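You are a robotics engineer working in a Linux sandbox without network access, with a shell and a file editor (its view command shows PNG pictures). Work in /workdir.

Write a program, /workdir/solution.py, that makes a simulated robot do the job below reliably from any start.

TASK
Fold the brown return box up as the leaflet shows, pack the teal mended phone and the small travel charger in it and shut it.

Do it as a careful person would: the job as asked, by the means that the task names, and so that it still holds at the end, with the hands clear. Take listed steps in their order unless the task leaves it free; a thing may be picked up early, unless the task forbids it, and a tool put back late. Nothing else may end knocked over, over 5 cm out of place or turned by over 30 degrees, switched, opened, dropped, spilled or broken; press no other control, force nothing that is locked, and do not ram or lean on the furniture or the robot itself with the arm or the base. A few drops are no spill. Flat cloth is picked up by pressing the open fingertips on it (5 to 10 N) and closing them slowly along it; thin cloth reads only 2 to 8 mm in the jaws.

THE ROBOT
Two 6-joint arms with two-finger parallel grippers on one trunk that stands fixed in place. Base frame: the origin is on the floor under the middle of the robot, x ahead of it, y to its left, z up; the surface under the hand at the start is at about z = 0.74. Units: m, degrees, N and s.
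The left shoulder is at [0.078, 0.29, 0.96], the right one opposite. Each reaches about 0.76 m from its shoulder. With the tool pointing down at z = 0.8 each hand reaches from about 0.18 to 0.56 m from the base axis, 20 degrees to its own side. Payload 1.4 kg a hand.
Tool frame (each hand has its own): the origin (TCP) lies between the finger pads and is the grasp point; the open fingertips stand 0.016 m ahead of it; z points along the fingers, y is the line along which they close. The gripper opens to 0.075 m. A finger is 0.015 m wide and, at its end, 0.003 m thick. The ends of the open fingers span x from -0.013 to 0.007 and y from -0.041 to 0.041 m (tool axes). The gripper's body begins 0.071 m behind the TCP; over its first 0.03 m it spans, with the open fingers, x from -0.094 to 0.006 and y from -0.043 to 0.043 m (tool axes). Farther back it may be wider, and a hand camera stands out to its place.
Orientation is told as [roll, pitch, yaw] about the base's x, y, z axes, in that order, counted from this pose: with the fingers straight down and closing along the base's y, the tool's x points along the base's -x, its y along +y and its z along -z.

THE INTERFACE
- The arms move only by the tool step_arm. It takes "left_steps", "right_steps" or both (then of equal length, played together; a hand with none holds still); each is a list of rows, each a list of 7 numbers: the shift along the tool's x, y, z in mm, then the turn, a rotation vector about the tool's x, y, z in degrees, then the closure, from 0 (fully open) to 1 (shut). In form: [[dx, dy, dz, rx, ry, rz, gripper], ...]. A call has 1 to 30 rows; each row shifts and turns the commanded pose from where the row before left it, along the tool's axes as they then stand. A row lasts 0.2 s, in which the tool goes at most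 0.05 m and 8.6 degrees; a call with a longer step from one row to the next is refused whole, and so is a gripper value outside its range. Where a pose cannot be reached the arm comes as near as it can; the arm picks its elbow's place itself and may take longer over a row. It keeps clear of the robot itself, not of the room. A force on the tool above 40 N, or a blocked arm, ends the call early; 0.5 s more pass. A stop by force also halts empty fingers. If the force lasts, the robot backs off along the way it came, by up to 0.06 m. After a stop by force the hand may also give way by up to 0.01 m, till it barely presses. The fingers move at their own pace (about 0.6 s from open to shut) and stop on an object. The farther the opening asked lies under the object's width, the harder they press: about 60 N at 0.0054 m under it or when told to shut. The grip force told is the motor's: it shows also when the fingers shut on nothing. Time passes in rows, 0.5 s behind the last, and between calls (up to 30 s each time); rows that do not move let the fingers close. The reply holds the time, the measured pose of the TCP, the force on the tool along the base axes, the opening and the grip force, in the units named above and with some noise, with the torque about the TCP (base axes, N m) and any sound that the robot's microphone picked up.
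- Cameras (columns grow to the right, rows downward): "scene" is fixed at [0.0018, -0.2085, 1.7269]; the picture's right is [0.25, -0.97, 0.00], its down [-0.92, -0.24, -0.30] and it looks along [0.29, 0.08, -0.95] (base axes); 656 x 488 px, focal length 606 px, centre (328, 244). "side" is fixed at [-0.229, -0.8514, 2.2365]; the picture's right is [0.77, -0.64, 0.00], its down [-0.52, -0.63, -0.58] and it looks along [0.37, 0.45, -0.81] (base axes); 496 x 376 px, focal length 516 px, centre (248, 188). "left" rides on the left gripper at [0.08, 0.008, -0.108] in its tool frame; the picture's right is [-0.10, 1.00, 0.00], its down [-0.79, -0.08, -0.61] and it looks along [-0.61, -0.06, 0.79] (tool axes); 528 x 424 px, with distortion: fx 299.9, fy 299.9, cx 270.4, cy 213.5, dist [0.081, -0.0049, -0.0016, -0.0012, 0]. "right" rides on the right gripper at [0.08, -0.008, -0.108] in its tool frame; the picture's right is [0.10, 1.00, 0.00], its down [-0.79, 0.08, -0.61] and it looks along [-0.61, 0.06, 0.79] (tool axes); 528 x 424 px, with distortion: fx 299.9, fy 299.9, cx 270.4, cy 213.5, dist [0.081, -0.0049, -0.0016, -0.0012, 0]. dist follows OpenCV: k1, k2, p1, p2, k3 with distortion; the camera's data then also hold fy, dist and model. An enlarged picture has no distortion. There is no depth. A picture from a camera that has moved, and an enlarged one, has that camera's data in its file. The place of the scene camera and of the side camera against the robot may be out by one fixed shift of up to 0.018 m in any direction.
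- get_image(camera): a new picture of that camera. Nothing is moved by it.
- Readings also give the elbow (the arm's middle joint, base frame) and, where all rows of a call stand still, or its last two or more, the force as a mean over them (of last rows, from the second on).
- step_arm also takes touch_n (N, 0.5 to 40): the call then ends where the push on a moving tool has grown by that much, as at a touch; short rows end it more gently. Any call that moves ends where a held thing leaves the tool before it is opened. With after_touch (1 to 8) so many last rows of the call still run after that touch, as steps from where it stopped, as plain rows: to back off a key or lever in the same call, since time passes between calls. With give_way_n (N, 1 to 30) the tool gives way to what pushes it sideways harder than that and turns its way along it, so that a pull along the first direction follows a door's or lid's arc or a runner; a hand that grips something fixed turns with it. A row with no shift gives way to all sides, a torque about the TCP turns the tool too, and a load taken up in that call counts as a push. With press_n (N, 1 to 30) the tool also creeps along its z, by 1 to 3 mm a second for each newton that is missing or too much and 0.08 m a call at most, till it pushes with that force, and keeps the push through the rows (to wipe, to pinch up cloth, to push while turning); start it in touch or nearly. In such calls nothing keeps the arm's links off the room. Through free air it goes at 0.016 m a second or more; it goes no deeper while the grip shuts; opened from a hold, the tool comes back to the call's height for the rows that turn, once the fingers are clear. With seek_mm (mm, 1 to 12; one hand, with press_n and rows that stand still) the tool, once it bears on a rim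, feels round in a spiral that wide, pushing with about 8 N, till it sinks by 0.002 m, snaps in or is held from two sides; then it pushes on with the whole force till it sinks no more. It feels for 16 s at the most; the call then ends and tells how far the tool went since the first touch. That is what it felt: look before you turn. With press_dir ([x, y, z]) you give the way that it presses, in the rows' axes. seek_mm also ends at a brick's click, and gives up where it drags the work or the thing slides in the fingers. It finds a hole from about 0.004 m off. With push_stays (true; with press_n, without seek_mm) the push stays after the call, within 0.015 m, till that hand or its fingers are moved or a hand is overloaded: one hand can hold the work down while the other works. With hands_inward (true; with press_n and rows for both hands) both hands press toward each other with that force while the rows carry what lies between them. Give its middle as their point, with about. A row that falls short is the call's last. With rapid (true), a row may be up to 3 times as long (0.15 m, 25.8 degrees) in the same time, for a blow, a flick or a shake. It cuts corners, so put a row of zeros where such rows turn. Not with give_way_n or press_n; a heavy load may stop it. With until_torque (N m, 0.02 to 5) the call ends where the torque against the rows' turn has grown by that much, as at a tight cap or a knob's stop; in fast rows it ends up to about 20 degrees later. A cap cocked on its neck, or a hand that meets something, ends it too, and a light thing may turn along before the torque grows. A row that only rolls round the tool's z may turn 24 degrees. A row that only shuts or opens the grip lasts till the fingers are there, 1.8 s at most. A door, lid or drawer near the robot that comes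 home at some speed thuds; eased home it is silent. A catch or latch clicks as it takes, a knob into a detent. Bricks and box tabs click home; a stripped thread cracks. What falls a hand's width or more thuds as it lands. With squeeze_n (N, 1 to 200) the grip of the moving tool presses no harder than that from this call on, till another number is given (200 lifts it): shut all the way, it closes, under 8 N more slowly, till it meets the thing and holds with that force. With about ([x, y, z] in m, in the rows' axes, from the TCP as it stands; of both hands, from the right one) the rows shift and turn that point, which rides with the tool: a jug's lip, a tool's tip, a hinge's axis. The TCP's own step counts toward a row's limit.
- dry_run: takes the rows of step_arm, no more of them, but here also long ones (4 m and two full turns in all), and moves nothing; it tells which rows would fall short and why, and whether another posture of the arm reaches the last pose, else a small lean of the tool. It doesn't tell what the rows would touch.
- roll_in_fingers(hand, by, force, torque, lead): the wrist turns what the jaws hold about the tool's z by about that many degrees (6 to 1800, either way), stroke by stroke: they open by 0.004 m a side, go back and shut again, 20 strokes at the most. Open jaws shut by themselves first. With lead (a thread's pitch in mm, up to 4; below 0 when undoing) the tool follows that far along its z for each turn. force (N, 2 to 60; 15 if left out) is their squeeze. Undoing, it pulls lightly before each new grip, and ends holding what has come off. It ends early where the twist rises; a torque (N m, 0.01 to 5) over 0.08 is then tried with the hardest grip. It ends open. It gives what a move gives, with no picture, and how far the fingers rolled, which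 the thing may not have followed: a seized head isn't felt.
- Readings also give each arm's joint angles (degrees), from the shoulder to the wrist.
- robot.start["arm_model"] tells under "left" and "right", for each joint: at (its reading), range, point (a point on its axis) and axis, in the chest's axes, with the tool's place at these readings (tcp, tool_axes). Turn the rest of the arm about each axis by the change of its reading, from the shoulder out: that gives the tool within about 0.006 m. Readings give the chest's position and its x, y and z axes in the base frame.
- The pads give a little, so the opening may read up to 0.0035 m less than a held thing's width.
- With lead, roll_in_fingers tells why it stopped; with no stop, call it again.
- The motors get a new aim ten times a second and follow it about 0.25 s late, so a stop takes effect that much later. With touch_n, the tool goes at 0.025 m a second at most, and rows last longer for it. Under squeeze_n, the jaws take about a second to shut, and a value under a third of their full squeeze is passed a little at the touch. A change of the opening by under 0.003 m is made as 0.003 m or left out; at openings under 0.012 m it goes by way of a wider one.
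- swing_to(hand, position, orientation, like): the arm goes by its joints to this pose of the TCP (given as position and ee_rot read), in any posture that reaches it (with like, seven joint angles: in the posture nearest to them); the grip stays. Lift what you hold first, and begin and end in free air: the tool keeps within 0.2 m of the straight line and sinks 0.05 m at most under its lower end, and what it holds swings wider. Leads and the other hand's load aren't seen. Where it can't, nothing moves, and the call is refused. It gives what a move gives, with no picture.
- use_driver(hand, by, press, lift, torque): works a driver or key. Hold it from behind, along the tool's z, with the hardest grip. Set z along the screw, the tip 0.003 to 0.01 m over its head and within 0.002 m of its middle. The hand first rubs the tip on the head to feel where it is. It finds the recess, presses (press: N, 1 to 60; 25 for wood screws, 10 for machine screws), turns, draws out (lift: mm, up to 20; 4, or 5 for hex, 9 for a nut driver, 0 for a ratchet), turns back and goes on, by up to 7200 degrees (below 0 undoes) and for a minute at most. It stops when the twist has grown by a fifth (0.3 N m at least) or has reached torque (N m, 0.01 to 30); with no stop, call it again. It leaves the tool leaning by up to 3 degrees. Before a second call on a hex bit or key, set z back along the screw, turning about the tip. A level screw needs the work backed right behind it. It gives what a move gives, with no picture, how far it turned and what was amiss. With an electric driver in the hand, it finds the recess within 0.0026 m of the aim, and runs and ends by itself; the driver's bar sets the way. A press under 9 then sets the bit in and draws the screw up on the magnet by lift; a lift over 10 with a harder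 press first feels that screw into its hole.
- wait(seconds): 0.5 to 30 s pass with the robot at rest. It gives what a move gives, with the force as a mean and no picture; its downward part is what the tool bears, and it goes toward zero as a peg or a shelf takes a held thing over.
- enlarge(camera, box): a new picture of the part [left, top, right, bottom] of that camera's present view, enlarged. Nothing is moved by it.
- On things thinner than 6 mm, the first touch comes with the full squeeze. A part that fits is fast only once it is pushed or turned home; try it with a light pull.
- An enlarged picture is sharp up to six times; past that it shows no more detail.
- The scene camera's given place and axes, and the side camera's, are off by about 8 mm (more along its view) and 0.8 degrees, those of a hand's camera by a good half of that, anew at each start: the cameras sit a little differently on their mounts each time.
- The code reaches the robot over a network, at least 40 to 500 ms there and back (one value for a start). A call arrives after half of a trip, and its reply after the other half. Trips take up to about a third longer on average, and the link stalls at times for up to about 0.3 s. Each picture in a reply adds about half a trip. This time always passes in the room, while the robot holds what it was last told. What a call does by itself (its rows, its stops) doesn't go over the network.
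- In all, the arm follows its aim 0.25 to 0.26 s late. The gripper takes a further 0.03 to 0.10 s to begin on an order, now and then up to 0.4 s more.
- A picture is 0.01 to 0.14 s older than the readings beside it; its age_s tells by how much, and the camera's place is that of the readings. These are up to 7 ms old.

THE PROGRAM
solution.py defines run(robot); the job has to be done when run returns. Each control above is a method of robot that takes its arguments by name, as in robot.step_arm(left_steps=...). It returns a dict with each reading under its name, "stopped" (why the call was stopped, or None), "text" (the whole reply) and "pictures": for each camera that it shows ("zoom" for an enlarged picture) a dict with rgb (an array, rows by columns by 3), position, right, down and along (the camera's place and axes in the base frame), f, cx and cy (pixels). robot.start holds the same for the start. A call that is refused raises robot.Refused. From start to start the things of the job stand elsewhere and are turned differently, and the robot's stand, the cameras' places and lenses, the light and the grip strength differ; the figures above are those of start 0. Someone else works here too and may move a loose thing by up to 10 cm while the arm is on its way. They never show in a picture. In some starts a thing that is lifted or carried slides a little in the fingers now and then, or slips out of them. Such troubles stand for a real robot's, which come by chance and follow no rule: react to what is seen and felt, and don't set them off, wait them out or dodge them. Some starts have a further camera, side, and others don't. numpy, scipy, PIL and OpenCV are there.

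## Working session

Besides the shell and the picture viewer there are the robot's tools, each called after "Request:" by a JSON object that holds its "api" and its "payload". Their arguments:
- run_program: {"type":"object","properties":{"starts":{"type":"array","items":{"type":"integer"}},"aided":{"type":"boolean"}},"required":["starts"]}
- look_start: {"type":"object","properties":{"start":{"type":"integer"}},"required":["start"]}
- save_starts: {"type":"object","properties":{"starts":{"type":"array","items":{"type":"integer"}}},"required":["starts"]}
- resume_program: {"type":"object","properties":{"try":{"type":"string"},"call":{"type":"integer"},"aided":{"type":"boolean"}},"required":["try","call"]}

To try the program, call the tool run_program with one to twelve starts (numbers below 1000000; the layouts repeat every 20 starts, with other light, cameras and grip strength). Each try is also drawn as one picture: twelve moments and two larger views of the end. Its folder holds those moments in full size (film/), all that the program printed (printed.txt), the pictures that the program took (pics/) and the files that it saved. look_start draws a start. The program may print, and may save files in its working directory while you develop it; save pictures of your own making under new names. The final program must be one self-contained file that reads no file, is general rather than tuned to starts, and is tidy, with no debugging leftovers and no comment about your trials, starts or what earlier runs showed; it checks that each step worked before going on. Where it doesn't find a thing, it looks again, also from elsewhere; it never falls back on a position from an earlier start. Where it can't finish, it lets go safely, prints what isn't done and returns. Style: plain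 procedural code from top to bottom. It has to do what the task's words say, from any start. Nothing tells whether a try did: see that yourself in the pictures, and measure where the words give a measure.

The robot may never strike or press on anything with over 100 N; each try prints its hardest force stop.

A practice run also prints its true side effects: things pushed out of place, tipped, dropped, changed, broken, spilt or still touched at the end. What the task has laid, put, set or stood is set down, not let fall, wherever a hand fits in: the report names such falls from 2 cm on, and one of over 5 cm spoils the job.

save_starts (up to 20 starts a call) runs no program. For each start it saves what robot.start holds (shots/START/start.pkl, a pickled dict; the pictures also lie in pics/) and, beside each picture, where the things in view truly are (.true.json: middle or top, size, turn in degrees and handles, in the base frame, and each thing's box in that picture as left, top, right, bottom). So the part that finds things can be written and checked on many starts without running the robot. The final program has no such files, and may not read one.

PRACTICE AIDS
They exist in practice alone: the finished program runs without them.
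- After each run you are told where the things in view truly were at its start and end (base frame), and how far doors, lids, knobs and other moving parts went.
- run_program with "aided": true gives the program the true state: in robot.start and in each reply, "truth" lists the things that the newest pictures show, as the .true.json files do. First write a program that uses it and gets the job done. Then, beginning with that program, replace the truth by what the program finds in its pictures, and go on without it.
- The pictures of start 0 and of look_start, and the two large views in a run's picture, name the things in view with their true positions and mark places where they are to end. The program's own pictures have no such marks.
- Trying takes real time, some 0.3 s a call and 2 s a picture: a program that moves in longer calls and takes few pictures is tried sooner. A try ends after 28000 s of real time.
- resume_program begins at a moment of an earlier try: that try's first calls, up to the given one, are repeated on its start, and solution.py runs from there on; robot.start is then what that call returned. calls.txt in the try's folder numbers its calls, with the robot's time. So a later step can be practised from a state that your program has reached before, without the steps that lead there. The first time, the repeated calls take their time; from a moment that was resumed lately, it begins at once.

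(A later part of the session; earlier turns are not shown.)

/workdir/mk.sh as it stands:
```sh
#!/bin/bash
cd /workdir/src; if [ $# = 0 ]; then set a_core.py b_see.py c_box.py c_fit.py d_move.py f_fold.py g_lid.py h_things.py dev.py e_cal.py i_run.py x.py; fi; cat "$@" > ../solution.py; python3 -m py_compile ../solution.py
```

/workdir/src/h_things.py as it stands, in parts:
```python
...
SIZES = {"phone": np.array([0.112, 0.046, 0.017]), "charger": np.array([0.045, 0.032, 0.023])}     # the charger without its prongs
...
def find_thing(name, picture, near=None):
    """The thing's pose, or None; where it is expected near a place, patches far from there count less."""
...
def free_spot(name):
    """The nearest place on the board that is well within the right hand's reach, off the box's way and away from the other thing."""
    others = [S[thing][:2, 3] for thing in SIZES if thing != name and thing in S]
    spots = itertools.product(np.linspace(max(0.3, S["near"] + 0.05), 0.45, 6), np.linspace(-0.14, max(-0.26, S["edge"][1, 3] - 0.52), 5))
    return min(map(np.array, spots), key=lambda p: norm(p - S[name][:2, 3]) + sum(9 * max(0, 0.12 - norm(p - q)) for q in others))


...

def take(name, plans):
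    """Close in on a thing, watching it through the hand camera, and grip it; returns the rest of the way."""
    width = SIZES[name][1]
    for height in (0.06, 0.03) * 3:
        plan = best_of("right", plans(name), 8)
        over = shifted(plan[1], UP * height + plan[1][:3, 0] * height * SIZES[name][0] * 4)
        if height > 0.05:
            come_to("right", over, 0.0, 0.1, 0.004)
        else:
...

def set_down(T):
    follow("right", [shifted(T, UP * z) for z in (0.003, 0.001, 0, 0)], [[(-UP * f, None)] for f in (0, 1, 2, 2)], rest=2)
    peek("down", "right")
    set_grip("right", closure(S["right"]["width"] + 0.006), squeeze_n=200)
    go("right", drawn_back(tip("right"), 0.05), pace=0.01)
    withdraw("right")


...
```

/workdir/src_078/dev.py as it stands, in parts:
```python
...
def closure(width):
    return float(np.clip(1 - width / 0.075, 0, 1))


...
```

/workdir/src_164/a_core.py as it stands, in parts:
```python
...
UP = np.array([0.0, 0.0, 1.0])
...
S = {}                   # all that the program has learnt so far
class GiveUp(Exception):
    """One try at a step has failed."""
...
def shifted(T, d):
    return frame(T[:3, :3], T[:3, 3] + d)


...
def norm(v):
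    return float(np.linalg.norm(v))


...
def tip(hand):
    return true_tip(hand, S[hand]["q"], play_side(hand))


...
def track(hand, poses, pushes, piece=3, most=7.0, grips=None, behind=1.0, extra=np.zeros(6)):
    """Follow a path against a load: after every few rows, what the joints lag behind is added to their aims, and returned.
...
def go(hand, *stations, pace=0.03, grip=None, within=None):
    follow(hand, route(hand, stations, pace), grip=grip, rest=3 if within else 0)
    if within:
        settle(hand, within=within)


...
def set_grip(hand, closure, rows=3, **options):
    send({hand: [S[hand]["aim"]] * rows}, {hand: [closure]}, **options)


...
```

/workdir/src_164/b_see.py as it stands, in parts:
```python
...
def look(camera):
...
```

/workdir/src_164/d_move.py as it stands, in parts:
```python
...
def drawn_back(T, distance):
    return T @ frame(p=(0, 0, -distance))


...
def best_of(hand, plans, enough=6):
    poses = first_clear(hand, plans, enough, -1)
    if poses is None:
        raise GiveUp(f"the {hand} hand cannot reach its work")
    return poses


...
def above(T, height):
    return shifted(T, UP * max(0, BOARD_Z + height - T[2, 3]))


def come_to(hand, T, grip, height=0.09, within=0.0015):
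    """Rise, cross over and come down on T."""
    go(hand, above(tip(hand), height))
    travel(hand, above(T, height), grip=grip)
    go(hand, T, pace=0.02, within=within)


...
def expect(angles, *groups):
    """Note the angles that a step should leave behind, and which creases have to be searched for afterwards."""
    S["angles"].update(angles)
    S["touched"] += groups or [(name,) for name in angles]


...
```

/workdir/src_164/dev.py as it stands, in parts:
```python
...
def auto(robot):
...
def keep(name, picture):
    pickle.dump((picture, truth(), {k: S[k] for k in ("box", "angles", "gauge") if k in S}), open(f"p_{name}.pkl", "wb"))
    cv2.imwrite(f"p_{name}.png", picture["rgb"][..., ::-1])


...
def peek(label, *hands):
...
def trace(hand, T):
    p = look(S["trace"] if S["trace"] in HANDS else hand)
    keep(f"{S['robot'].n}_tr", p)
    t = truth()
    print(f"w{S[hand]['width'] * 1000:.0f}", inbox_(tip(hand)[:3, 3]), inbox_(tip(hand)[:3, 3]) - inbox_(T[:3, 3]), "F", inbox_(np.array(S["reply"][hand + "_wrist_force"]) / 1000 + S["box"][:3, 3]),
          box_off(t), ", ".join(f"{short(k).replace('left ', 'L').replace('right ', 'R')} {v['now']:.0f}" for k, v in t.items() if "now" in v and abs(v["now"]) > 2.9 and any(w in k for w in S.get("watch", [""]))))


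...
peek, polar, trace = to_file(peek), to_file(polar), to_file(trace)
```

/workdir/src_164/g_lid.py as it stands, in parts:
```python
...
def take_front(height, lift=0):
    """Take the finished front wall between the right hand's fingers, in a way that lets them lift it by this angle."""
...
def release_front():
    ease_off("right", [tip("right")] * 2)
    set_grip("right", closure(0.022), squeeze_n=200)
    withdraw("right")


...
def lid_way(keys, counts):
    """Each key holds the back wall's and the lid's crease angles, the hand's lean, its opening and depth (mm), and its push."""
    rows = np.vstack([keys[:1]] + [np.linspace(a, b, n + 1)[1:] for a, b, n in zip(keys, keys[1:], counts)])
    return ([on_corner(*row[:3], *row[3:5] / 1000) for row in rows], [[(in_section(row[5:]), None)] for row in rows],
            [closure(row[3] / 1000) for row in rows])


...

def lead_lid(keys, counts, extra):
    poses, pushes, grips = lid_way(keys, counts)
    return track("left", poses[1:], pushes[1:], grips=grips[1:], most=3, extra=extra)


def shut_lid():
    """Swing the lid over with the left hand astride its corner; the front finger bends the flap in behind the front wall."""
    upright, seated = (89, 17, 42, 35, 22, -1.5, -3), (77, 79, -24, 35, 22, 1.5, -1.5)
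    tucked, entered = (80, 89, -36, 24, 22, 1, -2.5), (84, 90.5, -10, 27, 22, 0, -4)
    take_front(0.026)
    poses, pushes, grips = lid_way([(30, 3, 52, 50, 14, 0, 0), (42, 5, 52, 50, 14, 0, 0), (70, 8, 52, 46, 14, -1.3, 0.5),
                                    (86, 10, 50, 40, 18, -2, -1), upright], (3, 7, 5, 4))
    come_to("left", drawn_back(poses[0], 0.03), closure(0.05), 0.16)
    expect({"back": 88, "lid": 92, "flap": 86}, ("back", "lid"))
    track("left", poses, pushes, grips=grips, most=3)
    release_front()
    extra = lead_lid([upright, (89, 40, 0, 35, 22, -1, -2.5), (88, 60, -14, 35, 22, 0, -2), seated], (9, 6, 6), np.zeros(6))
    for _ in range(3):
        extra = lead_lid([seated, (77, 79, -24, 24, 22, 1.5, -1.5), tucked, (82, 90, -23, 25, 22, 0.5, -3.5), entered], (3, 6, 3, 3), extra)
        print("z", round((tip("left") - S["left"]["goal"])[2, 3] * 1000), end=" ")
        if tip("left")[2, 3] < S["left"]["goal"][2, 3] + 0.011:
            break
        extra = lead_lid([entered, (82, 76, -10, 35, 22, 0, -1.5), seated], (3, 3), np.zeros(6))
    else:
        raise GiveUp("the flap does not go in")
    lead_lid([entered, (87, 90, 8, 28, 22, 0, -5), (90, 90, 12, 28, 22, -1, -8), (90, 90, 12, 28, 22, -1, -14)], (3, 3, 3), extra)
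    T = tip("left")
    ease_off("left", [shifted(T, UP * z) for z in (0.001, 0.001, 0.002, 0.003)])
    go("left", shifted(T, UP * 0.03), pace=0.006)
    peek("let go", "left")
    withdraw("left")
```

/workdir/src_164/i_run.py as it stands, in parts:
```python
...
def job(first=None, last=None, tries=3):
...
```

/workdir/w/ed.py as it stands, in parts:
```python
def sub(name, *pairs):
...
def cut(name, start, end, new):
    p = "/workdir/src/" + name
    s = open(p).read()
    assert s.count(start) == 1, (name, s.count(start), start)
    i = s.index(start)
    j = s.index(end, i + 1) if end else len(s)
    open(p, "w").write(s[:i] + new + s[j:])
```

View /workdir/w/m.png

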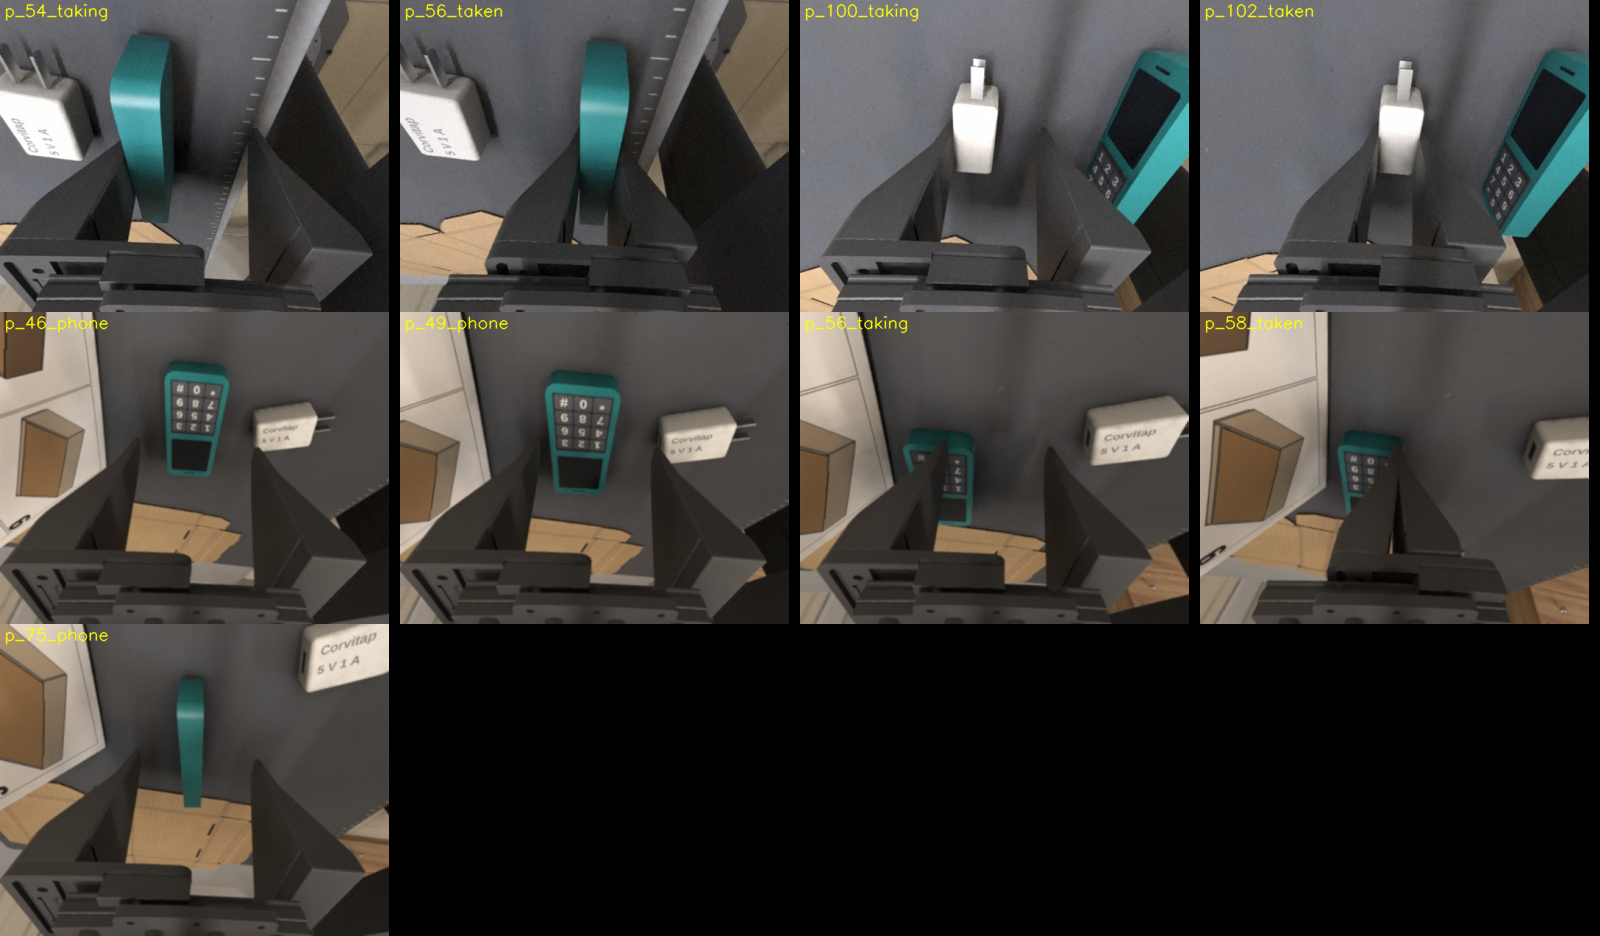

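```bash
cd /workdir; cat > w/e1.py <<'E'
from ed import *
cut("h_things.py","def take(name, plans):","def set_down(T):",'''def topple_phone():
    """The phone stands on its edge between the fingers: push it over, toward the middle of the board."""
    T = tip("right")
    way = T[:3, 1] * np.sign(T[:2, 1] @ (free_spot("phone") - T[:2, 3]))
    set_grip("right", 0.0, squeeze_n=200)
    go("right", above(T, 0.038), shifted(above(T, 0.038), way * 0.055), pace=0.008)


def take(name, plans):
    """Close in on a thing until the hand camera shows it where it is expected, and grip it; returns the rest of the way."""
    width = SIZES[name][1]
    height = 0.06
    for _ in range(6):
        hold = best_of("right", plans(name), 8)[1]
        over = shifted(hold, UP * height + hold[:3, 0] * height * SIZES[name][0] * 4)
        come_to("right", over, closure(width + 0.028), 0.1 * (height > 0.05), height / 15)
        last, picture = S[name], look("right")
        keep(f"{S['robot'].n}_{name}", picture)
        seen = find_thing(name, picture, last)
        if seen is None and norm(last[:2, 3] - S.get("missed", 0)) > 0.025:
            S["missed"] = last[:2, 3]
            raise GiveUp(f"the {name} is not where it was")
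        S[name] = last if seen is None else seen
        moved = norm((S[name] - last)[:2, 3])
        if moved > 0.006: print(name, height, (S[name] - last)[:3, 3] * 1000, round(S["dbg"][0][0], 2))
        if height < 0.05 and moved < 0.004:
            break
        height = 0.06 if moved > 0.02 else 0.03
    plan = best_of("right", plans(name), 8)
    go("right", plan[1], pace=0.01, within=0.002)
    peek("taking", "right")
    if (tip("right") - plan[1])[2, 3] > 0.005:
        raise GiveUp(f"a finger has come down on the {name}")
    set_grip("right", 1.0, rows=6, squeeze_n=35)
    peek("taken", "right")
    if not 0.6 * width < S["right"]["width"] < width + (0.004 if plans is carrying_plans else 0.012):
        if name == "phone" and 0.012 < S["right"]["width"] < 0.02:
            topple_phone()
        raise GiveUp(f"the {name} is not in the fingers")
    return plan[2:]


''')
cut("g_lid.py","def shut_lid():","    T = tip(\"left\")\n    ease_off",'''def shut_lid():
    """Stand the lid upright, pinch its front corner so that the flap is bent well in, and swing it down like that."""
    pinched, tucked, entered = (89, 13, 30, 24, 22, -0.5, -4), (80, 89, -36, 24, 22, 1, -2.5), (84, 90.5, -10, 27, 22, 0, -4)
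    take_front(0.026)
    poses, pushes, grips = lid_way([(30, 3, 52, 52, 14, 0, 0), (42, 5, 52, 52, 14, 0, 0), (70, 8, 52, 52, 14, -1.3, 0.5),
                                    (85, 10, 50, 52, 14, -2, -0.5), (89, 12, 45, 37, 20, -1.5, -1.5), (89, 13, 30, 35, 22, -1, -3),
                                    pinched], (3, 7, 4, 3, 3, 3))
    come_to("left", drawn_back(poses[0], 0.03), closure(0.052), 0.16)
    expect({"back": 88, "lid": 92, "flap": 86}, ("back", "lid"))
    extra = track("left", poses, pushes, grips=grips, most=3)
    release_front()
    extra = lead_lid([pinched, (89, 40, 3, 24, 22, -1, -2.5), (88, 60, -15, 24, 22, 0, -2), (79, 79, -25, 24, 22, 1, -1.5), tucked], (6, 6, 6, 6), np.zeros(6))
    print("z", round((tip("left") - S["left"]["goal"])[2, 3] * 1000), end=" ")
    extra = lead_lid([tucked, (82, 90, -23, 25, 22, 0.5, -3.5), entered], (3, 3), extra)
    lead_lid([entered, (87, 90, 8, 28, 22, 0, -5), (90, 90, 12, 28, 22, -1, -8), (90, 90, 12, 28, 22, -1, -14)], (3, 3, 3), extra)
''')
sub("dev.py",('''print(f"w{S[hand]['width'] * 1000:.0f}", inbox_''','''print(f"w{S[hand]['width'] * 1000:.0f} g{S['reply'][hand + '_grasp_force']:.0f}", inbox_'''),
('''for k, v in t.items() if "now" in v and abs(v["now"]) > 2.9 and any(w in k for w in S.get("watch", [""]))))''','''for k, v in sorted(t.items()) if "now" in v and abs(v["now"]) > 2.9 and any(k.startswith(w) for w in S.get("watch", [""]))))'''))
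E
PYTHONPATH=w python3 w/e1.py; cp src/x.py src/x_things.py; cat > src/x.py <<'E'


def run(robot):
    auto(robot)
    S["tofile"] = False
    S["peeks"] = ["let go"]
    S["mute"] = ["ear", "inner", "side", "front", "top"]
    S["watch"] = ["lid", "back wall"]
    S["traces"] = {"lid": "left"}
    job("lid", tries=1)
E
./mk.sh; grep -h charger runs/164_start52/ck.txt runs/164_start57/ck.txt
```

```text
charger 846
charger 890
```

Request:
{"api": "resume_program", "payload": {"try": "164_start52", "call": 846, "aided": true}}

```text
start 52: the program ran to its end; ended at 1278 s after 84 calls; force stops 0; side effects: none; picture: runs/166_start52/film.png
truly, at the start (base frame, m): brown return box middle [0.494, 0.263, 0.747], turned -73.0 degrees; teal mended phone middle [0.45, -0.063, 0.754], turned -55.0 degrees; brown return box inside top [0.496, 0.263, 0.749], turned -73.0 degrees; small travel charger middle [0.311, -0.119, 0.757], turned -175.0 degrees; brown return box left front ear middle [0.386, 0.335, 0.747], turned to 0.0 degrees (shut 90.0, open 0.0); brown return box left side middle [0.465, 0.359, 0.747], turned to -0.0 degrees (shut 90.0, open 0.0); brown return box left back ear middle [0.542, 0.383, 0.747], turned to 0.0 degrees (shut 90.0, open 0.0); brown return box inner wall middle [0.373, 0.226, 0.747], turned to 0.0 degrees (shut 90.0, open 0.0); brown return box wall top middle [0.395, 0.232, 0.747], turned to 0.0 degrees (shut 90.0, open 0.0); brown return box front wall middle [0.416, 0.239, 0.747], turned to -0.0 degrees (shut 90.0, open 0.0)
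truly, at the end (base frame, m): brown return box middle [0.347, 0.148, 0.747], turned -5.0 degrees; teal mended phone middle [0.349, 0.166, 0.757], turned 176.0 degrees; brown return box inside top [0.347, 0.15, 0.749], turned -5.0 degrees; small travel charger middle [0.334, 0.12, 0.76], turned 175.0 degrees; brown return box left lid wing middle [0.276, 0.216, 0.833], turned to 91.0 degrees (shut 90.0, open 0.0); brown return box lid flap middle [0.353, 0.207, 0.903], turned to 10.8 degrees (shut 90.0, open 0.0); brown return box lid middle [0.354, 0.223, 0.833], turned to 50.4 degrees (shut 90.0, open 0.0); brown return box left back ear middle [0.293, 0.212, 0.767], turned to 88.3 degrees (shut 90.0, open 0.0); brown return box back wall middle [0.354, 0.222, 0.763], turned to 50.7 degrees (shut 90.0, open 0.0); brown return box right lid wing middle [0.429, 0.202, 0.833], turned to 90.8 degrees (shut 90.0, open 0.0); brown return box left side middle [0.266, 0.156, 0.767], turned to 89.1 degrees (shut 90.0, open 0.0); brown return box right back ear middle [0.412, 0.201, 0.767], turned to 88.7 degrees (shut 90.0, open 0.0); brown return box left front ear middle [0.284, 0.095, 0.767], turned to 89.5 degrees (shut 90.0, open 0.0); brown return box wall top middle [0.341, 0.09, 0.787], turned to 84.3 degrees (shut 90.0, open 0.0); brown return box right side middle [0.429, 0.14, 0.767], turned to 88.7 degrees (shut 90.0, open 0.0); brown return box inner wall middle [0.342, 0.094, 0.768], turned to 94.6 degrees (shut 90.0, open 0.0)
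truly, parts that move: brown return box left front ear turns from 90 (shut) to 0 (open) degrees: 0 at the start, 0 to 151.9 on the way, 89.5 at the end; brown return box left side turns from 90 (shut) to 0 (open) degrees: -0 at the start, -3.4 to 131.1 on the way, 89.1 at the end; brown return box left back ear turns from 90 (shut) to 0 (open) degrees: 0 at the start, 0 to 168.7 on the way, 88.3 at the end; brown return box inner wall turns from 90 (shut) to 0 (open) degrees: 0 at the start, 0 to 109 on the way, 94.6 at the end; brown return box wall top turns from 90 (shut) to 0 (open) degrees: 0 at the start, -0.2 to 98.3 on the way, 84.3 at the end; brown return box front wall turns from 90 (shut) to 0 (open) degrees: -0 at the start, -1.1 to 91.6 on the way, 89.2 at the end; brown return box right front ear turns from 90 (shut) to 0 (open) degrees: -0 at the start, -8.8 to 149.5 on the way, 89.5 at the end; brown return box back wall turns from 90 (shut) to 0 (open) degrees: -0 at the start, -0.3 to 90.7 on the way, 50.7 at the end
-1.2 -1.2 -0.9] F [ 1.7  1.  -0.4] box+2+0+0t0 back 84, lid 12, flap 59
w37 g0 [  9.5  33.1 144.4] [-0.5  0.  -0.7] F [1.7 1.9 1.4] box+2+0+0t0 back 88, lid 14, flap 60
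SHORT track:355/shut_lid ['left row 2 (row 2:  meet the other arm;  0.002 m and 5.0)']
w37 g1 [  9.7  30.9 143.1] [-0.3  1.2  4.6] F [1.1 0.8 0.8] box+2+0+0t0 back 88, lid 14, flap 68
SHORT track:355/shut_lid ['left row 1 (row 1:  meet the other arm;  0.002 m and 6.0)']
w32 g1 [  9.8  31.3 142.7] [-0.2 -3.2  7. ] F [1.  0.9 1.1] box+2+0+0t0 back 88, lid 14, flap 71
w24 g1 [ 11.9   6.7 134. ] [ 1.9 -6.   7.4] F [-3.2  0.9  1.5] box+2+0+0t0 back 91, lid 26, flap 73
w25 g1 [ 12.2 -15.4 115.7] [ 2.2 -9.   3.1] F [-2.5 -0.7  1.2] box+2+0+0t0 back 91, lid 41, flap 75
w25 g1 [ 12.  -23.2 103.6] [ 2.  -5.9  3.2] F [-3.4  0.4  2.4] box+2+0+0t0 back 86, lid 55, flap 80
w25 g1 [ 12.2 -27.4  87.6] [ 2.2 -1.3  1.2] F [-2.6 -0.7  3.1] box+2+0+0t0 back 81, lid 68, flap 86
w24 g0 [ 15.4 -22.5  81.3] [5.4 4.3 3.1] F [-0.4 -1.3  2. ] box+4+10+0t0 back 83, lid 70, flap 87
w24 g1 [ 14.8 -24.   70.2] [4.8 2.9 0.7] F [-0.9  0.1  2. ] box+3+15+0t0 back 84, lid 76, flap 82
w24 g0 [ 15.  -24.8  63.4] [5.  5.  3.2] F [-0.7 -0.2  3.5] box+3+15+0t0 back 85, lid 79, flap 80
w24 g0 [ 14.7 -26.9  62.3] [ 4.7  4.9 11.5] F [-1.1 -0.2  6.2] box+3+16+0t0 back 85, lid 79, flap 80
z 11 w24 g0 [ 12.7 -36.   48.8] [ 2.7 -0.2  0.5] F [ 2.1 -2.   3. ] box+3+17+0t0 back 89, lid 84, flap 46
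w27 g1 [ 12.3 -38.3  46.8] [ 2.3  1.2 -0.3] F [ 2.2 -0.4  3.8] box+3+17+0t0 back 90, lid 85, flap 36
w27 g0 [ 11.9 -39.1  49. ] [1.9 3.4 1.4] F [1.6 0.3 4.9] box+3+17+0t0 back 91, lid 85, flap 30
w27 g0 [ 11.8 -38.3  46.8] [1.8 6.3 3. ] F [ 1.   2.8 13.2] box+3+17+0t0 back 91, lid 87, flap 12
w27 g0 [ 11.1 -37.7  44.2] [1.1 6.9 0.5] F [ 0.9  4.6 19.1] box+3+17+0t0 back 90, lid 88, flap -14
let go l[ 22 -41  84] w27 F[ 0  0 -1] box+3+17+0t0 | bk 84, Lwing 91, lid 75, flap 9, Rwing 91 
914 lid m64/100 352,169,-6 ERR [ 0.3 20.7 -0.7] bk 90(51!) lid 10(50!) flap 86(11!) Rwing 102(91!)
915 lid m63/100 352,164,-7 ERR [-0.2 16.2 -1. ] bk 84(51!) lid 16(50!) flap 86(11!) Rwing 106(91!)
922 lid m71/100 352,161,-6 ERR [-0.2 13.2 -0.5] bk 76(51!) lid 24(50!) flap 2(11!) LbkE 108(88!) RbkE 109(89!) Rwing 110(91!)
923 lid m72/100 351,158,-6 ERR [-1.   9.8 -0.8] bk 76(51!) lid 104(50!) flap 0(11!) LbkE 66(88!) RbkE 111(89!) Rwing 110(91!)
930 lid m93/100 349,147,-6 ERR [-2.3 -1.3 -0.4] bk 70(51!) lid 24(50!) flap 44(11!) Rwing 103(91!)
NOT DONE: could not lid
```

```bash
cd /workdir; cat > w/e1.py <<'E'
from ed import *
cut("g_lid.py","def lead_lid(","    T = tip(\"left\")\n    ease_off",'''def lead_lid(keys, counts, extra):
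    poses, pushes, grips = lid_way(keys, counts)
    return track("left", poses[1:], pushes[1:], grips=grips[1:], most=4, extra=extra)


def shut_lid():
    """Stand the lid upright, pinch its front corner so that the flap is bent well in, and swing it down like that."""
    upright, pinched = (89, 14, 45, 37, 20, -1.5, -2), (89, 15, 28, 24, 22, -0.5, -5)
    tucked, entered = (80, 89, -36, 24, 22, 1, -2.5), (84, 90.5, -10, 27, 22, 0, -4)
    take_front(0.026)
    poses, pushes, grips = lid_way([(30, 3, 52, 52, 14, 0, 0), (42, 5, 52, 52, 14, 0, 0), (70, 8, 52, 52, 14, -1.3, 0.5),
                                    (85, 10, 50, 52, 14, -2, -0.5), upright], (3, 7, 4, 3))
    come_to("left", drawn_back(poses[0], 0.03), closure(0.052), 0.16)
    expect({"back": 88, "lid": 92, "flap": 86}, ("back", "lid"))
    extra = track("left", poses, pushes, grips=grips, most=3)
    release_front()
    extra = lead_lid([upright, (89, 15, 28, 35, 22, -1, -3.5), pinched, pinched], (6, 9, 3), extra)
    print("--")
    extra = lead_lid([pinched, (89, 40, 3, 24, 22, -1, -3), (88, 60, -15, 24, 22, 0, -2), (79, 79, -25, 24, 22, 1, -1.5), tucked], (6, 6, 6, 6), extra)
    print("z", round((tip("left") - S["left"]["goal"])[2, 3] * 1000), end=" ")
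    extra = lead_lid([tucked, (82, 90, -23, 25, 22, 0.5, -3.5), entered], (3, 3), extra)
    lead_lid([entered, (87, 90, 8, 28, 22, 0, -5), (90, 90, 12, 28, 22, -1, -8), (90, 90, 12, 28, 22, -1, -14)], (3, 3, 3), extra)
''')
E
PYTHONPATH=w python3 w/e1.py; sed -i 's/    job("lid", tries=1)/    shut_lid()\n    S["peeks"] = ["end"]\n    peek("end", "scene") if 0 else (look("scene"), tell("end"))/' src/x.py; ./mk.sh; cat src/x.py
```

```text
def run(robot):
    auto(robot)
    S["tofile"] = False
    S["peeks"] = ["let go"]
    S["mute"] = ["ear", "inner", "side", "front", "top"]
    S["watch"] = ["lid", "back wall"]
    S["traces"] = {"lid": "left"}
    shut_lid()
    S["peeks"] = ["end"]
    peek("end", "scene") if 0 else (look("scene"), tell("end"))
```

Request:
{"api": "resume_program", "payload": {"try": "164_start52", "call": 846, "aided": true}}

```text
start 52: the program ran to its end; ended at 1246 s after 51 calls; force stops 0; side effects: none; picture: runs/167_start52/film.png
truly, at the start (base frame, m): brown return box middle [0.494, 0.263, 0.747], turned -73.0 degrees; teal mended phone middle [0.45, -0.063, 0.754], turned -55.0 degrees; brown return box inside top [0.496, 0.263, 0.749], turned -73.0 degrees; small travel charger middle [0.311, -0.119, 0.757], turned -175.0 degrees; brown return box left front ear middle [0.386, 0.335, 0.747], turned to 0.0 degrees (shut 90.0, open 0.0); brown return box left side middle [0.465, 0.359, 0.747], turned to -0.0 degrees (shut 90.0, open 0.0); brown return box left back ear middle [0.542, 0.383, 0.747], turned to 0.0 degrees (shut 90.0, open 0.0); brown return box inner wall middle [0.373, 0.226, 0.747], turned to 0.0 degrees (shut 90.0, open 0.0); brown return box wall top middle [0.395, 0.232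, 0.747], turned to 0.0 degrees (shut 90.0, open 0.0); brown return box front wall middle [0.416, 0.239, 0.747], turned to -0.0 degrees (shut 90.0, open 0.0)
truly, at the end (base frame, m): brown return box middle [0.347, 0.153, 0.747], turned -5.0 degrees; teal mended phone middle [0.348, 0.169, 0.757], turned 176.0 degrees; brown return box inside top [0.347, 0.155, 0.749], turned -5.0 degrees; small travel charger middle [0.333, 0.124, 0.76], turned 175.0 degrees; brown return box left lid wing middle [0.277, 0.221, 0.833], turned to 91.9 degrees (shut 90.0, open 0.0); brown return box lid flap middle [0.352, 0.211, 0.903], turned to 12.4 degrees (shut 90.0, open 0.0); brown return box lid middle [0.354, 0.228, 0.833], turned to 50.3 degrees (shut 90.0, open 0.0); brown return box left back ear middle [0.293, 0.217, 0.767], turned to 88.3 degrees (shut 90.0, open 0.0); brown return box back wall middle [0.354, 0.227, 0.763], turned to 50.9 degrees (shut 90.0, open 0.0); brown return box right lid wing middle [0.429, 0.207, 0.833], turned to 91.3 degrees (shut 90.0, open 0.0); brown return box left side middle [0.266, 0.161, 0.767], turned to 89.1 degrees (shut 90.0, open 0.0); brown return box right back ear middle [0.412, 0.206, 0.767], turned to 88.8 degrees (shut 90.0, open 0.0); brown return box left front ear middle [0.284, 0.1, 0.767], turned to 89.5 degrees (shut 90.0, open 0.0); brown return box wall top middle [0.342, 0.095, 0.787], turned to 87.8 degrees (shut 90.0, open 0.0); brown return box right side middle [0.429, 0.146, 0.767], turned to 88.7 degrees (shut 90.0, open 0.0); brown return box inner wall middle [0.342, 0.099, 0.768], turned to 91.2 degrees (shut 90.0, open 0.0)
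truly, parts that move: brown return box left front ear turns from 90 (shut) to 0 (open) degrees: 0 at the start, 0 to 89.5 on the way, 89.5 at the end; brown return box left side turns from 90 (shut) to 0 (open) degrees: -0 at the start, -0 to 89.2 on the way, 89.1 at the end; brown return box left back ear turns from 90 (shut) to 0 (open) degrees: 0 at the start, 0 to 90.5 on the way, 88.3 at the end; brown return box inner wall turns from 90 (shut) to 0 (open) degrees: 0 at the start, 0 to 101.6 on the way, 91.2 at the end; brown return box wall top turns from 90 (shut) to 0 (open) degrees: 0 at the start, 0 to 87.8 on the way, 87.8 at the end; brown return box front wall turns from 90 (shut) to 0 (open) degrees: -0 at the start, -0 to 89.6 on the way, 89.2 at the end; brown return box lid flap turns from 90 (shut) to 0 (open) degrees: 59.1 at the start, -12 to 104.5 on the way, 12.4 at the end; brown return box left lid wing turns from 90 (shut) to 0 (open) degrees: 92.9 at the start, 91.9 to 92.9 on the way, 91.9 at the end
--
z 10 let go l[  9 -35  73] w29 F[ 0  1 -1] box+3+22+0t0 | bk 86, Lwing 92, lid 78, flap 10, Rwing 91 
end box+3+22+0t0 | bk 51, Lwing 92, lid 50, flap 12, Rwing 91
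```

```bash
cd /workdir; sed -i 's/    S\["traces"\] = {"lid": "left"}/    S["trace"] = "left"/' src/x.py; ./mk.sh
```

```text
(no output)
```

Request:
{"api": "resume_program", "payload": {"try": "164_start52", "call": 846, "aided": true}}

```text
start 52: the program ran to its end; ended at 1252 s after 75 calls; force stops 0; side effects: none; picture: runs/168_start52/film.png
truly, at the start (base frame, m): brown return box middle [0.494, 0.263, 0.747], turned -73.0 degrees; teal mended phone middle [0.45, -0.063, 0.754], turned -55.0 degrees; brown return box inside top [0.496, 0.263, 0.749], turned -73.0 degrees; small travel charger middle [0.311, -0.119, 0.757], turned -175.0 degrees; brown return box left front ear middle [0.386, 0.335, 0.747], turned to 0.0 degrees (shut 90.0, open 0.0); brown return box left side middle [0.465, 0.359, 0.747], turned to -0.0 degrees (shut 90.0, open 0.0); brown return box left back ear middle [0.542, 0.383, 0.747], turned to 0.0 degrees (shut 90.0, open 0.0); brown return box inner wall middle [0.373, 0.226, 0.747], turned to 0.0 degrees (shut 90.0, open 0.0); brown return box wall top middle [0.395, 0.232, 0.747], turned to 0.0 degrees (shut 90.0, open 0.0); brown return box front wall middle [0.416, 0.239, 0.747], turned to -0.0 degrees (shut 90.0, open 0.0)
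truly, at the end (base frame, m): brown return box middle [0.346, 0.153, 0.747], turned -5.0 degrees; teal mended phone middle [0.348, 0.172, 0.757], turned 176.0 degrees; brown return box inside top [0.346, 0.155, 0.749], turned -5.0 degrees; small travel charger middle [0.333, 0.126, 0.76], turned 176.0 degrees; brown return box left lid wing middle [0.275, 0.22, 0.833], turned to 91.5 degrees (shut 90.0, open 0.0); brown return box lid flap middle [0.351, 0.211, 0.902], turned to 12.1 degrees (shut 90.0, open 0.0); brown return box lid middle [0.353, 0.228, 0.833], turned to 50.6 degrees (shut 90.0, open 0.0); brown return box left back ear middle [0.292, 0.217, 0.767], turned to 88.3 degrees (shut 90.0, open 0.0); brown return box back wall middle [0.352, 0.227, 0.763], turned to 50.9 degrees (shut 90.0, open 0.0); brown return box right lid wing middle [0.428, 0.207, 0.833], turned to 91.0 degrees (shut 90.0, open 0.0); brown return box left side middle [0.265, 0.16, 0.767], turned to 89.1 degrees (shut 90.0, open 0.0); brown return box right back ear middle [0.411, 0.207, 0.767], turned to 88.8 degrees (shut 90.0, open 0.0); brown return box left front ear middle [0.284, 0.1, 0.767], turned to 89.5 degrees (shut 90.0, open 0.0); brown return box wall top middle [0.341, 0.095, 0.787], turned to 86.8 degrees (shut 90.0, open 0.0); brown return box right side middle [0.428, 0.146, 0.767], turned to 88.7 degrees (shut 90.0, open 0.0); brown return box inner wall middle [0.342, 0.099, 0.768], turned to 92.2 degrees (shut 90.0, open 0.0)
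truly, parts that move: brown return box left front ear turns from 90 (shut) to 0 (open) degrees: 0 at the start, 0 to 89.5 on the way, 89.5 at the end; brown return box left side turns from 90 (shut) to 0 (open) degrees: -0 at the start, -0 to 89.2 on the way, 89.1 at the end; brown return box left back ear turns from 90 (shut) to 0 (open) degrees: 0 at the start, 0 to 90.5 on the way, 88.3 at the end; brown return box inner wall turns from 90 (shut) to 0 (open) degrees: 0 at the start, 0 to 101.5 on the way, 92.2 at the end; brown return box wall top turns from 90 (shut) to 0 (open) degrees: 0 at the start, 0 to 86.8 on the way, 86.8 at the end; brown return box front wall turns from 90 (shut) to 0 (open) degrees: -0 at the start, -0 to 89.9 on the way, 89.2 at the end; brown return box lid flap turns from 90 (shut) to 0 (open) degrees: 59.1 at the start, -12.4 to 106 on the way, 12.1 at the end; brown return box left lid wing turns from 90 (shut) to 0 (open) degrees: 92.9 at the start, 91.5 to 92.9 on the way, 91.5 at the end
 2.4 0.1] box+0+2+0t0 back 62, lid 8, flap 59
w52 g0 [ 10.8  69.2 159.5] [ 0.8 -2.5  2.5] F [ 1.7  1.5 -0.4] box+0+2+0t0 back 74, lid 10, flap 59
w52 g0 [  7.8  40.  158.7] [-2.2 -1.4 -0.2] F [ 2.   1.1 -0.6] box+1+1+0t0 back 85, lid 12, flap 59
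SHORT track:355/shut_lid ['left row 1 (row 1:  meet the other arm;  0.005 m and 2.0)']
w47 g0 [  9.9  40.1 157.3] [-0.1 10.3 12.8] F [ 2.3  2.3 -0.7] box+1+1+0t0 back 85, lid 12, flap 59
w36 g0 [ 10.8  23.2 142.1] [ 0.8 -4.7  1.1] F [1.4 0.1 0.9] box+1+1+0t0 back 90, lid 15, flap 68
w34 g0 [  9.8  22.1 133.9] [-0.2 -4.2 -3.5] F [0.1 0.1 2.2] box+1+1+0t0 back 90, lid 16, flap 88
w31 g1 [ 10.5  30.8 135.5] [ 0.5  2.9 -1. ] F [-0.4 -0.9  2.1] box+1+1+0t0 back 87, lid 16, flap 94
w28 g2 [ 10.3  30.7 135.2] [ 0.3  1.1 -0.4] F [-1.4 -1.7  2.7] box+1+1+0t0 back 87, lid 16, flap 97
w23 g3 [ 10.6  30.4 134.8] [ 0.6 -0.8  0.1] F [-1.2 -0.6  5.7] box+1+1+0t0 back 88, lid 17, flap 106
w23 g3 [ 10.6  30.6 134.8] [ 0.6 -0.6  0. ] F [-1.  -0.6  4.7] box+1+1+0t0 back 88, lid 17, flap 106
--
w22 g3 [ 10.4   7.3 127.8] [ 0.4 -3.8  2.1] F [-2.7  0.5  1.1] box+1+1+0t0 back 91, lid 26, flap 98
w22 g3 [ 10.2 -11.9 114.8] [ 0.2 -5.4  2.2] F [-2.4  0.9  2.7] box+1+1+0t0 back 91, lid 39, flap 94
w22 g2 [ 11.2 -23.6 102. ] [ 1.2 -6.2  1.7] F [-2.5  0.2  2.3] box+1+1+0t0 back 90, lid 50, flap 92
w22 g2 [ 10.9 -26.5  87.4] [ 0.9 -0.4  1. ] F [-1.7 -0.8  2.7] box+1+1+0t0 back 81, lid 68, flap 91
w23 g1 [ 12.1 -27.2  82.3] [ 2.1 -0.4  4. ] F [-2.1 -1.6  2.8] box+1+3+0t0 back 82, lid 69, flap 97
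w23 g1 [ 13.4 -20.7  68.2] [ 3.4  6.2 -1.3] F [-1.5 -1.   1.9] box+2+19+0t0 back 84, lid 77, flap 82
w23 g0 [ 13.2 -22.6  62.4] [3.2 7.2 2.2] F [-0.5  0.9  2.4] box+2+21+0t0 back 85, lid 80, flap 74
w23 g0 [ 13.  -24.8  61.7] [ 3.   6.9 10.9] F [-0.6  0.7  5.8] box+2+21+0t0 back 85, lid 80, flap 74
z 11 w26 g1 [  9.8 -32.1  46.9] [-0.2  3.8 -1.5] F [ 2.5 -1.   5.4] box+2+22+0t0 back 89, lid 85, flap 43
w26 g1 [  9.3 -35.5  46.1] [-0.7  4.1 -1. ] F [ 2.2 -0.6  3.1] box+2+22+0t0 back 91, lid 85, flap 34
w29 g0 [  9.3 -37.1  48.3] [-0.7  5.4  0.7] F [0.4 0.3 7.1] box+2+22+0t0 back 91, lid 86, flap 25
w29 g1 [  9.3 -36.3  46.9] [-0.7  8.3  3.2] F [-0.   4.8 12.4] box+2+22+0t0 back 91, lid 87, flap 13
w29 g2 [  8.8 -35.2  44.2] [-1.2  9.4  0.4] F [-0.1  5.1 22.3] box+2+22+0t0 back 90, lid 88, flap -12
let go l[ 12 -36  80] w29 F[-1  0 -2] box+2+22+0t0 | bk 84, Lwing 92, lid 76, flap 10, Rwing 91 
end box+2+22+0t0 | bk 51, Lwing 92, lid 51, flap 12, Rwing 91
```

```bash
cd /workdir; head -18 runs/168_start52/printed.txt
```

```text
w52 g0 [  6.6 151.4 110.4] [-3.4 -0.5 -0.3] F [ 1.9  1.9 -0.6] box+0+2+0t0 lid 5, flap 59
w52 g1 [ 10.2 127.8 131.1] [ 0.2 -0.8 -1.3] F [ 0.8  2.  -0.7] box+0+2+0t0 lid 7, flap 59
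w52 g0 [  9.9 100.4 149. ] [-0.1 -1.   1. ] F [1.8 2.4 0.1] box+0+2+0t0 back 62, lid 8, flap 59
w52 g0 [ 10.8  69.2 159.5] [ 0.8 -2.5  2.5] F [ 1.7  1.5 -0.4] box+0+2+0t0 back 74, lid 10, flap 59
w52 g0 [  7.8  40.  158.7] [-2.2 -1.4 -0.2] F [ 2.   1.1 -0.6] box+1+1+0t0 back 85, lid 12, flap 59
SHORT track:355/shut_lid ['left row 1 (row 1:  meet the other arm;  0.005 m and 2.0)']
w47 g0 [  9.9  40.1 157.3] [-0.1 10.3 12.8] F [ 2.3  2.3 -0.7] box+1+1+0t0 back 85, lid 12, flap 59
w36 g0 [ 10.8  23.2 142.1] [ 0.8 -4.7  1.1] F [1.4 0.1 0.9] box+1+1+0t0 back 90, lid 15, flap 68
w34 g0 [  9.8  22.1 133.9] [-0.2 -4.2 -3.5] F [0.1 0.1 2.2] box+1+1+0t0 back 90, lid 16, flap 88
w31 g1 [ 10.5  30.8 135.5] [ 0.5  2.9 -1. ] F [-0.4 -0.9  2.1] box+1+1+0t0 back 87, lid 16, flap 94
w28 g2 [ 10.3  30.7 135.2] [ 0.3  1.1 -0.4] F [-1.4 -1.7  2.7] box+1+1+0t0 back 87, lid 16, flap 97
w23 g3 [ 10.6  30.4 134.8] [ 0.6 -0.8  0.1] F [-1.2 -0.6  5.7] box+1+1+0t0 back 88, lid 17, flap 106
w23 g3 [ 10.6  30.6 134.8] [ 0.6 -0.6  0. ] F [-1.  -0.6  4.7] box+1+1+0t0 back 88, lid 17, flap 106
--
w22 g3 [ 10.4   7.3 127.8] [ 0.4 -3.8  2.1] F [-2.7  0.5  1.1] box+1+1+0t0 back 91, lid 26, flap 98
w22 g3 [ 10.2 -11.9 114.8] [ 0.2 -5.4  2.2] F [-2.4  0.9  2.7] box+1+1+0t0 back 91, lid 39, flap 94
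w22 g2 [ 11.2 -23.6 102. ] [ 1.2 -6.2  1.7] F [-2.5  0.2  2.3] box+1+1+0t0 back 90, lid 50, flap 92
w22 g2 [ 10.9 -26.5  87.4] [ 0.9 -0.4  1. ] F [-1.7 -0.8  2.7] box+1+1+0t0 back 81, lid 68, flap 91
```

```bash
cd /workdir; cat > w/e1.py <<'E'
from ed import *
cut("g_lid.py","def shut_lid():","    T = tip(\"left\")\n    ease_off",'''def shut_lid():
    """Stand the lid upright, span it and its flap with the fingers so that the flap is bent well in, and swing it down like that."""
    upright, pinched = (89, 15, 45, 36, 21, -1.5, -2), (87, 26, 41, 48, 50, -1, -4)
    tucked = (85, 84, -14, 47, 50, 0, -3)
    take_front(0.026)
    poses, pushes, grips = lid_way([(30, 3, 52, 50, 12, 0, 0), (42, 5, 52, 50, 12, 0, 0), (70, 8, 52, 49, 12, -1.3, 0.5),
                                    (84, 10, 52, 47, 12, -2, -0.5), upright], (3, 7, 4, 3))
    come_to("left", drawn_back(poses[0], 0.03), closure(0.05), 0.16)
    expect({"back": 88, "lid": 92, "flap": 86}, ("back", "lid"))
    extra = track("left", poses, pushes, grips=grips, most=3)
    release_front()
    extra = lead_lid([upright, (88, 22, 45, 55, 50, -1.5, -3), pinched], (9, 6), extra)
    print("--")
    extra = lead_lid([pinched, (85, 48, 21, 48, 50, -1, -3), (84, 70, 0, 48, 50, -0.5, -3), tucked], (6, 6, 9), extra)
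    print("z", round((tip("left") - S["left"]["goal"])[2, 3] * 1000), end=" ")
    lead_lid([tucked, (87, 85, -5, 55, 50, 0, -4), (89, 88, 12, 55, 50, 0, -6), (90, 90, 15, 55, 50, -1, -10), (90, 90, 15, 55, 50, -1, -16)], (3, 3, 3, 3), extra)
''')
E
PYTHONPATH=w python3 w/e1.py; ./mk.sh
```

```text
(no output)
```

Request:
{"api": "resume_program", "payload": {"try": "164_start52", "call": 846, "aided": true}}

```text
start 52: the program ran to its end; ended at 1247 s after 69 calls; force stops 0; side effects: none; picture: runs/169_start52/film.png
truly, at the start (base frame, m): brown return box middle [0.494, 0.263, 0.747], turned -73.0 degrees; teal mended phone middle [0.45, -0.063, 0.754], turned -55.0 degrees; brown return box inside top [0.496, 0.263, 0.749], turned -73.0 degrees; small travel charger middle [0.311, -0.119, 0.757], turned -175.0 degrees; brown return box left front ear middle [0.386, 0.335, 0.747], turned to 0.0 degrees (shut 90.0, open 0.0); brown return box left side middle [0.465, 0.359, 0.747], turned to -0.0 degrees (shut 90.0, open 0.0); brown return box left back ear middle [0.542, 0.383, 0.747], turned to 0.0 degrees (shut 90.0, open 0.0); brown return box inner wall middle [0.373, 0.226, 0.747], turned to 0.0 degrees (shut 90.0, open 0.0); brown return box wall top middle [0.395, 0.232, 0.747], turned to 0.0 degrees (shut 90.0, open 0.0); brown return box front wall middle [0.416, 0.239, 0.747], turned to -0.0 degrees (shut 90.0, open 0.0)
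truly, at the end (base frame, m): brown return box middle [0.34, 0.146, 0.747], turned -6.0 degrees; teal mended phone middle [0.343, 0.166, 0.757], turned 174.0 degrees; brown return box inside top [0.341, 0.148, 0.749], turned -6.0 degrees; small travel charger middle [0.327, 0.121, 0.76], turned 174.0 degrees; brown return box left back ear middle [0.287, 0.21, 0.767], turned to 89.4 degrees (shut 90.0, open 0.0); brown return box back wall middle [0.347, 0.208, 0.767], turned to 88.4 degrees (shut 90.0, open 0.0); brown return box left lid wing middle [0.265, 0.158, 0.769], turned to 91.6 degrees (shut 90.0, open 0.0); brown return box left side middle [0.259, 0.154, 0.767], turned to 89.5 degrees (shut 90.0, open 0.0); brown return box lid middle [0.341, 0.152, 0.783], turned to 94.7 degrees (shut 90.0, open 0.0); brown return box right back ear middle [0.405, 0.197, 0.767], turned to 92.3 degrees (shut 90.0, open 0.0); brown return box left front ear middle [0.277, 0.093, 0.767], turned to 89.5 degrees (shut 90.0, open 0.0); brown return box right lid wing middle [0.417, 0.143, 0.769], turned to 90.5 degrees (shut 90.0, open 0.0); brown return box wall top middle [0.335, 0.088, 0.787], turned to 78.1 degrees (shut 90.0, open 0.0); brown return box right side middle [0.422, 0.138, 0.767], turned to 89.7 degrees (shut 90.0, open 0.0); brown return box lid flap middle [0.335, 0.095, 0.765], turned to 85.1 degrees (shut 90.0, open 0.0); brown return box inner wall middle [0.335, 0.091, 0.769], turned to 100.6 degrees (shut 90.0, open 0.0)
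truly, parts that move: brown return box left front ear turns from 90 (shut) to 0 (open) degrees: 0 at the start, 0 to 89.5 on the way, 89.5 at the end; brown return box left side turns from 90 (shut) to 0 (open) degrees: -0 at the start, -0 to 89.5 on the way, 89.5 at the end; brown return box left back ear turns from 90 (shut) to 0 (open) degrees: 0 at the start, 0 to 90.5 on the way, 89.4 at the end; brown return box inner wall turns from 90 (shut) to 0 (open) degrees: 0 at the start, 0 to 102.2 on the way, 100.6 at the end; brown return box wall top turns from 90 (shut) to 0 (open) degrees: 0 at the start, 0 to 79.4 on the way, 78.1 at the end; brown return box front wall turns from 90 (shut) to 0 (open) degrees: -0 at the start, -0 to 89.7 on the way, 89.4 at the end; brown return box lid flap turns from 90 (shut) to 0 (open) degrees: 59.1 at the start, 59.1 to 107.4 on the way, 85.1 at the end; brown return box left lid wing turns from 90 (shut) to 0 (open) degrees: 92.9 at the start, 91.6 to 92.9 on the way, 91.6 at the end
w50 g1 [  3.  152.1 112.9] [-7.  -1.8  1.6] F [0.6 3.  0.4] box+2+0+0t1 back 53, lid 11, flap 63
w50 g0 [ 13.4 130.5 131. ] [ 3.4  0.1 -2.2] F [1.6 1.3 0.4] box+2+1+0t1 back 59, lid 10, flap 62
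w50 g0 [ 10.6 101.8 149.5] [ 0.6 -1.2  0.6] F [ 1.3  1.1 -0.7] box+2+1+0t1 back 62, lid 8, flap 59
w50 g0 [ 10.   72.  158.8] [ 0.  -1.9  1.1] F [ 2.6  3.  -0.5] box+2+1+0t1 back 74, lid 10, flap 59
w47 g0 [  9.8  44.3 159.3] [-0.2 -1.6 -0.3] F [ 2.   1.4 -1. ] box+2+1+0t1 back 84, lid 12, flap 59
w36 g0 [  6.9  29.8 141.2] [-3.1  1.  -1.6] F [2.2 1.1 1.5] box+2+1+0t1 back 90, lid 14, flap 63
w42 g1 [ 10.4  26.2 135.6] [ 0.4 -0.1  0.7] F [-0.4  1.2  2.4] box+2+1+0t0 back 91, lid 14, flap 71
w47 g2 [ 11.1  24.5 128. ] [1.1 0.1 0.8] F [-0.7  0.2  3.6] box+2+1+0t0 back 91, lid 16, flap 82
w56 g2 [ 11.3  23.8 119.6] [1.3 0.6 0. ] F [-0.8  1.   3.6] box+2+0+0t0 back 91, lid 17, flap 92
w53 g2 [ 11.8  22.5 116.5] [ 1.8 -0.1 -0.7] F [1.9 1.8 2.1] box+2+0+0t0 back 91, lid 19, flap 98
w48 g1 [ 11.9  22.  114.6] [ 1.9 -0.1 -0.1] F [ 1.3 -0.8  2.5] box+2+0+0t0 back 91, lid 20, flap 107
--
w48 g2 [ 12.1   9.5 108.8] [ 2.1 -0.7  2.5] F [1.9 0.4 2.7] box+2+0+0t0 back 91, lid 29, flap 105
w48 g2 [11.9 -3.  99. ] [ 1.9 -2.9  3.2] F [-0.7  0.5  3.2] box+2+0+0t0 back 91, lid 40, flap 104
w48 g2 [ 12.2 -13.7  85.5] [ 2.2 -4.7  2.5] F [-0.4 -1.4  3.3] box+2+0+0t0 back 91, lid 51, flap 102
w48 g2 [ 11.9 -21.1  69.3] [ 1.9 -5.7  0.6] F [-0.2 -0.4  3.4] box+2+0+0t0 back 86, lid 69, flap 100
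w48 g2 [ 12.3 -20.3  62. ] [ 2.3 -2.4  0.3] F [-1.1  0.1  2.6] box+2+0+0t0 back 84, lid 76, flap 99
w48 g2 [ 11.5 -22.5  54.6] [ 1.5 -2.9  0.1] F [-0.5 -1.6  3.2] box+2+1+0t0 back 85, lid 80, flap 98
w48 g1 [  8.  -17.8  45.7] [-2.   3.  -1.5] F [-1.   0.7  1.9] box-1+10+0t0 back 86, lid 85, flap 90
z -2 w55 g0 [ 5.  -9.8 44.2] [-5.  17.6 -3.1] F [ 2.4 -2.3  3. ] box-3+15-1t0 back 86, lid 86, flap 90
w55 g0 [  5.2 -11.6  44.3] [-4.8 17.3 -5.6] F [2.3 0.1 3.4] box-3+15-1t0 back 87, lid 92, flap 87
w55 g1 [  2.5 -19.3  42.3] [-7.5 10.2 -5.7] F [-0.6  1.5  7.2] box-4+15-1t0 back 91, lid 93, flap 88
w55 g0 [  2.6 -18.3  41.8] [-7.4 11.1 -6.1] F [ 0.1  2.8 13.1] box-4+15-1t0 back 91, lid 93, flap 88
let go l[  4 -18  71] w55 F[ 1  0 -2] box-4+15-1t0 | bk 88, Lwing 92, lid 95, flap 85, Rwing 90 
end box-4+15-1t0 | bk 88, Lwing 92, lid 95, flap 85, Rwing 90
```

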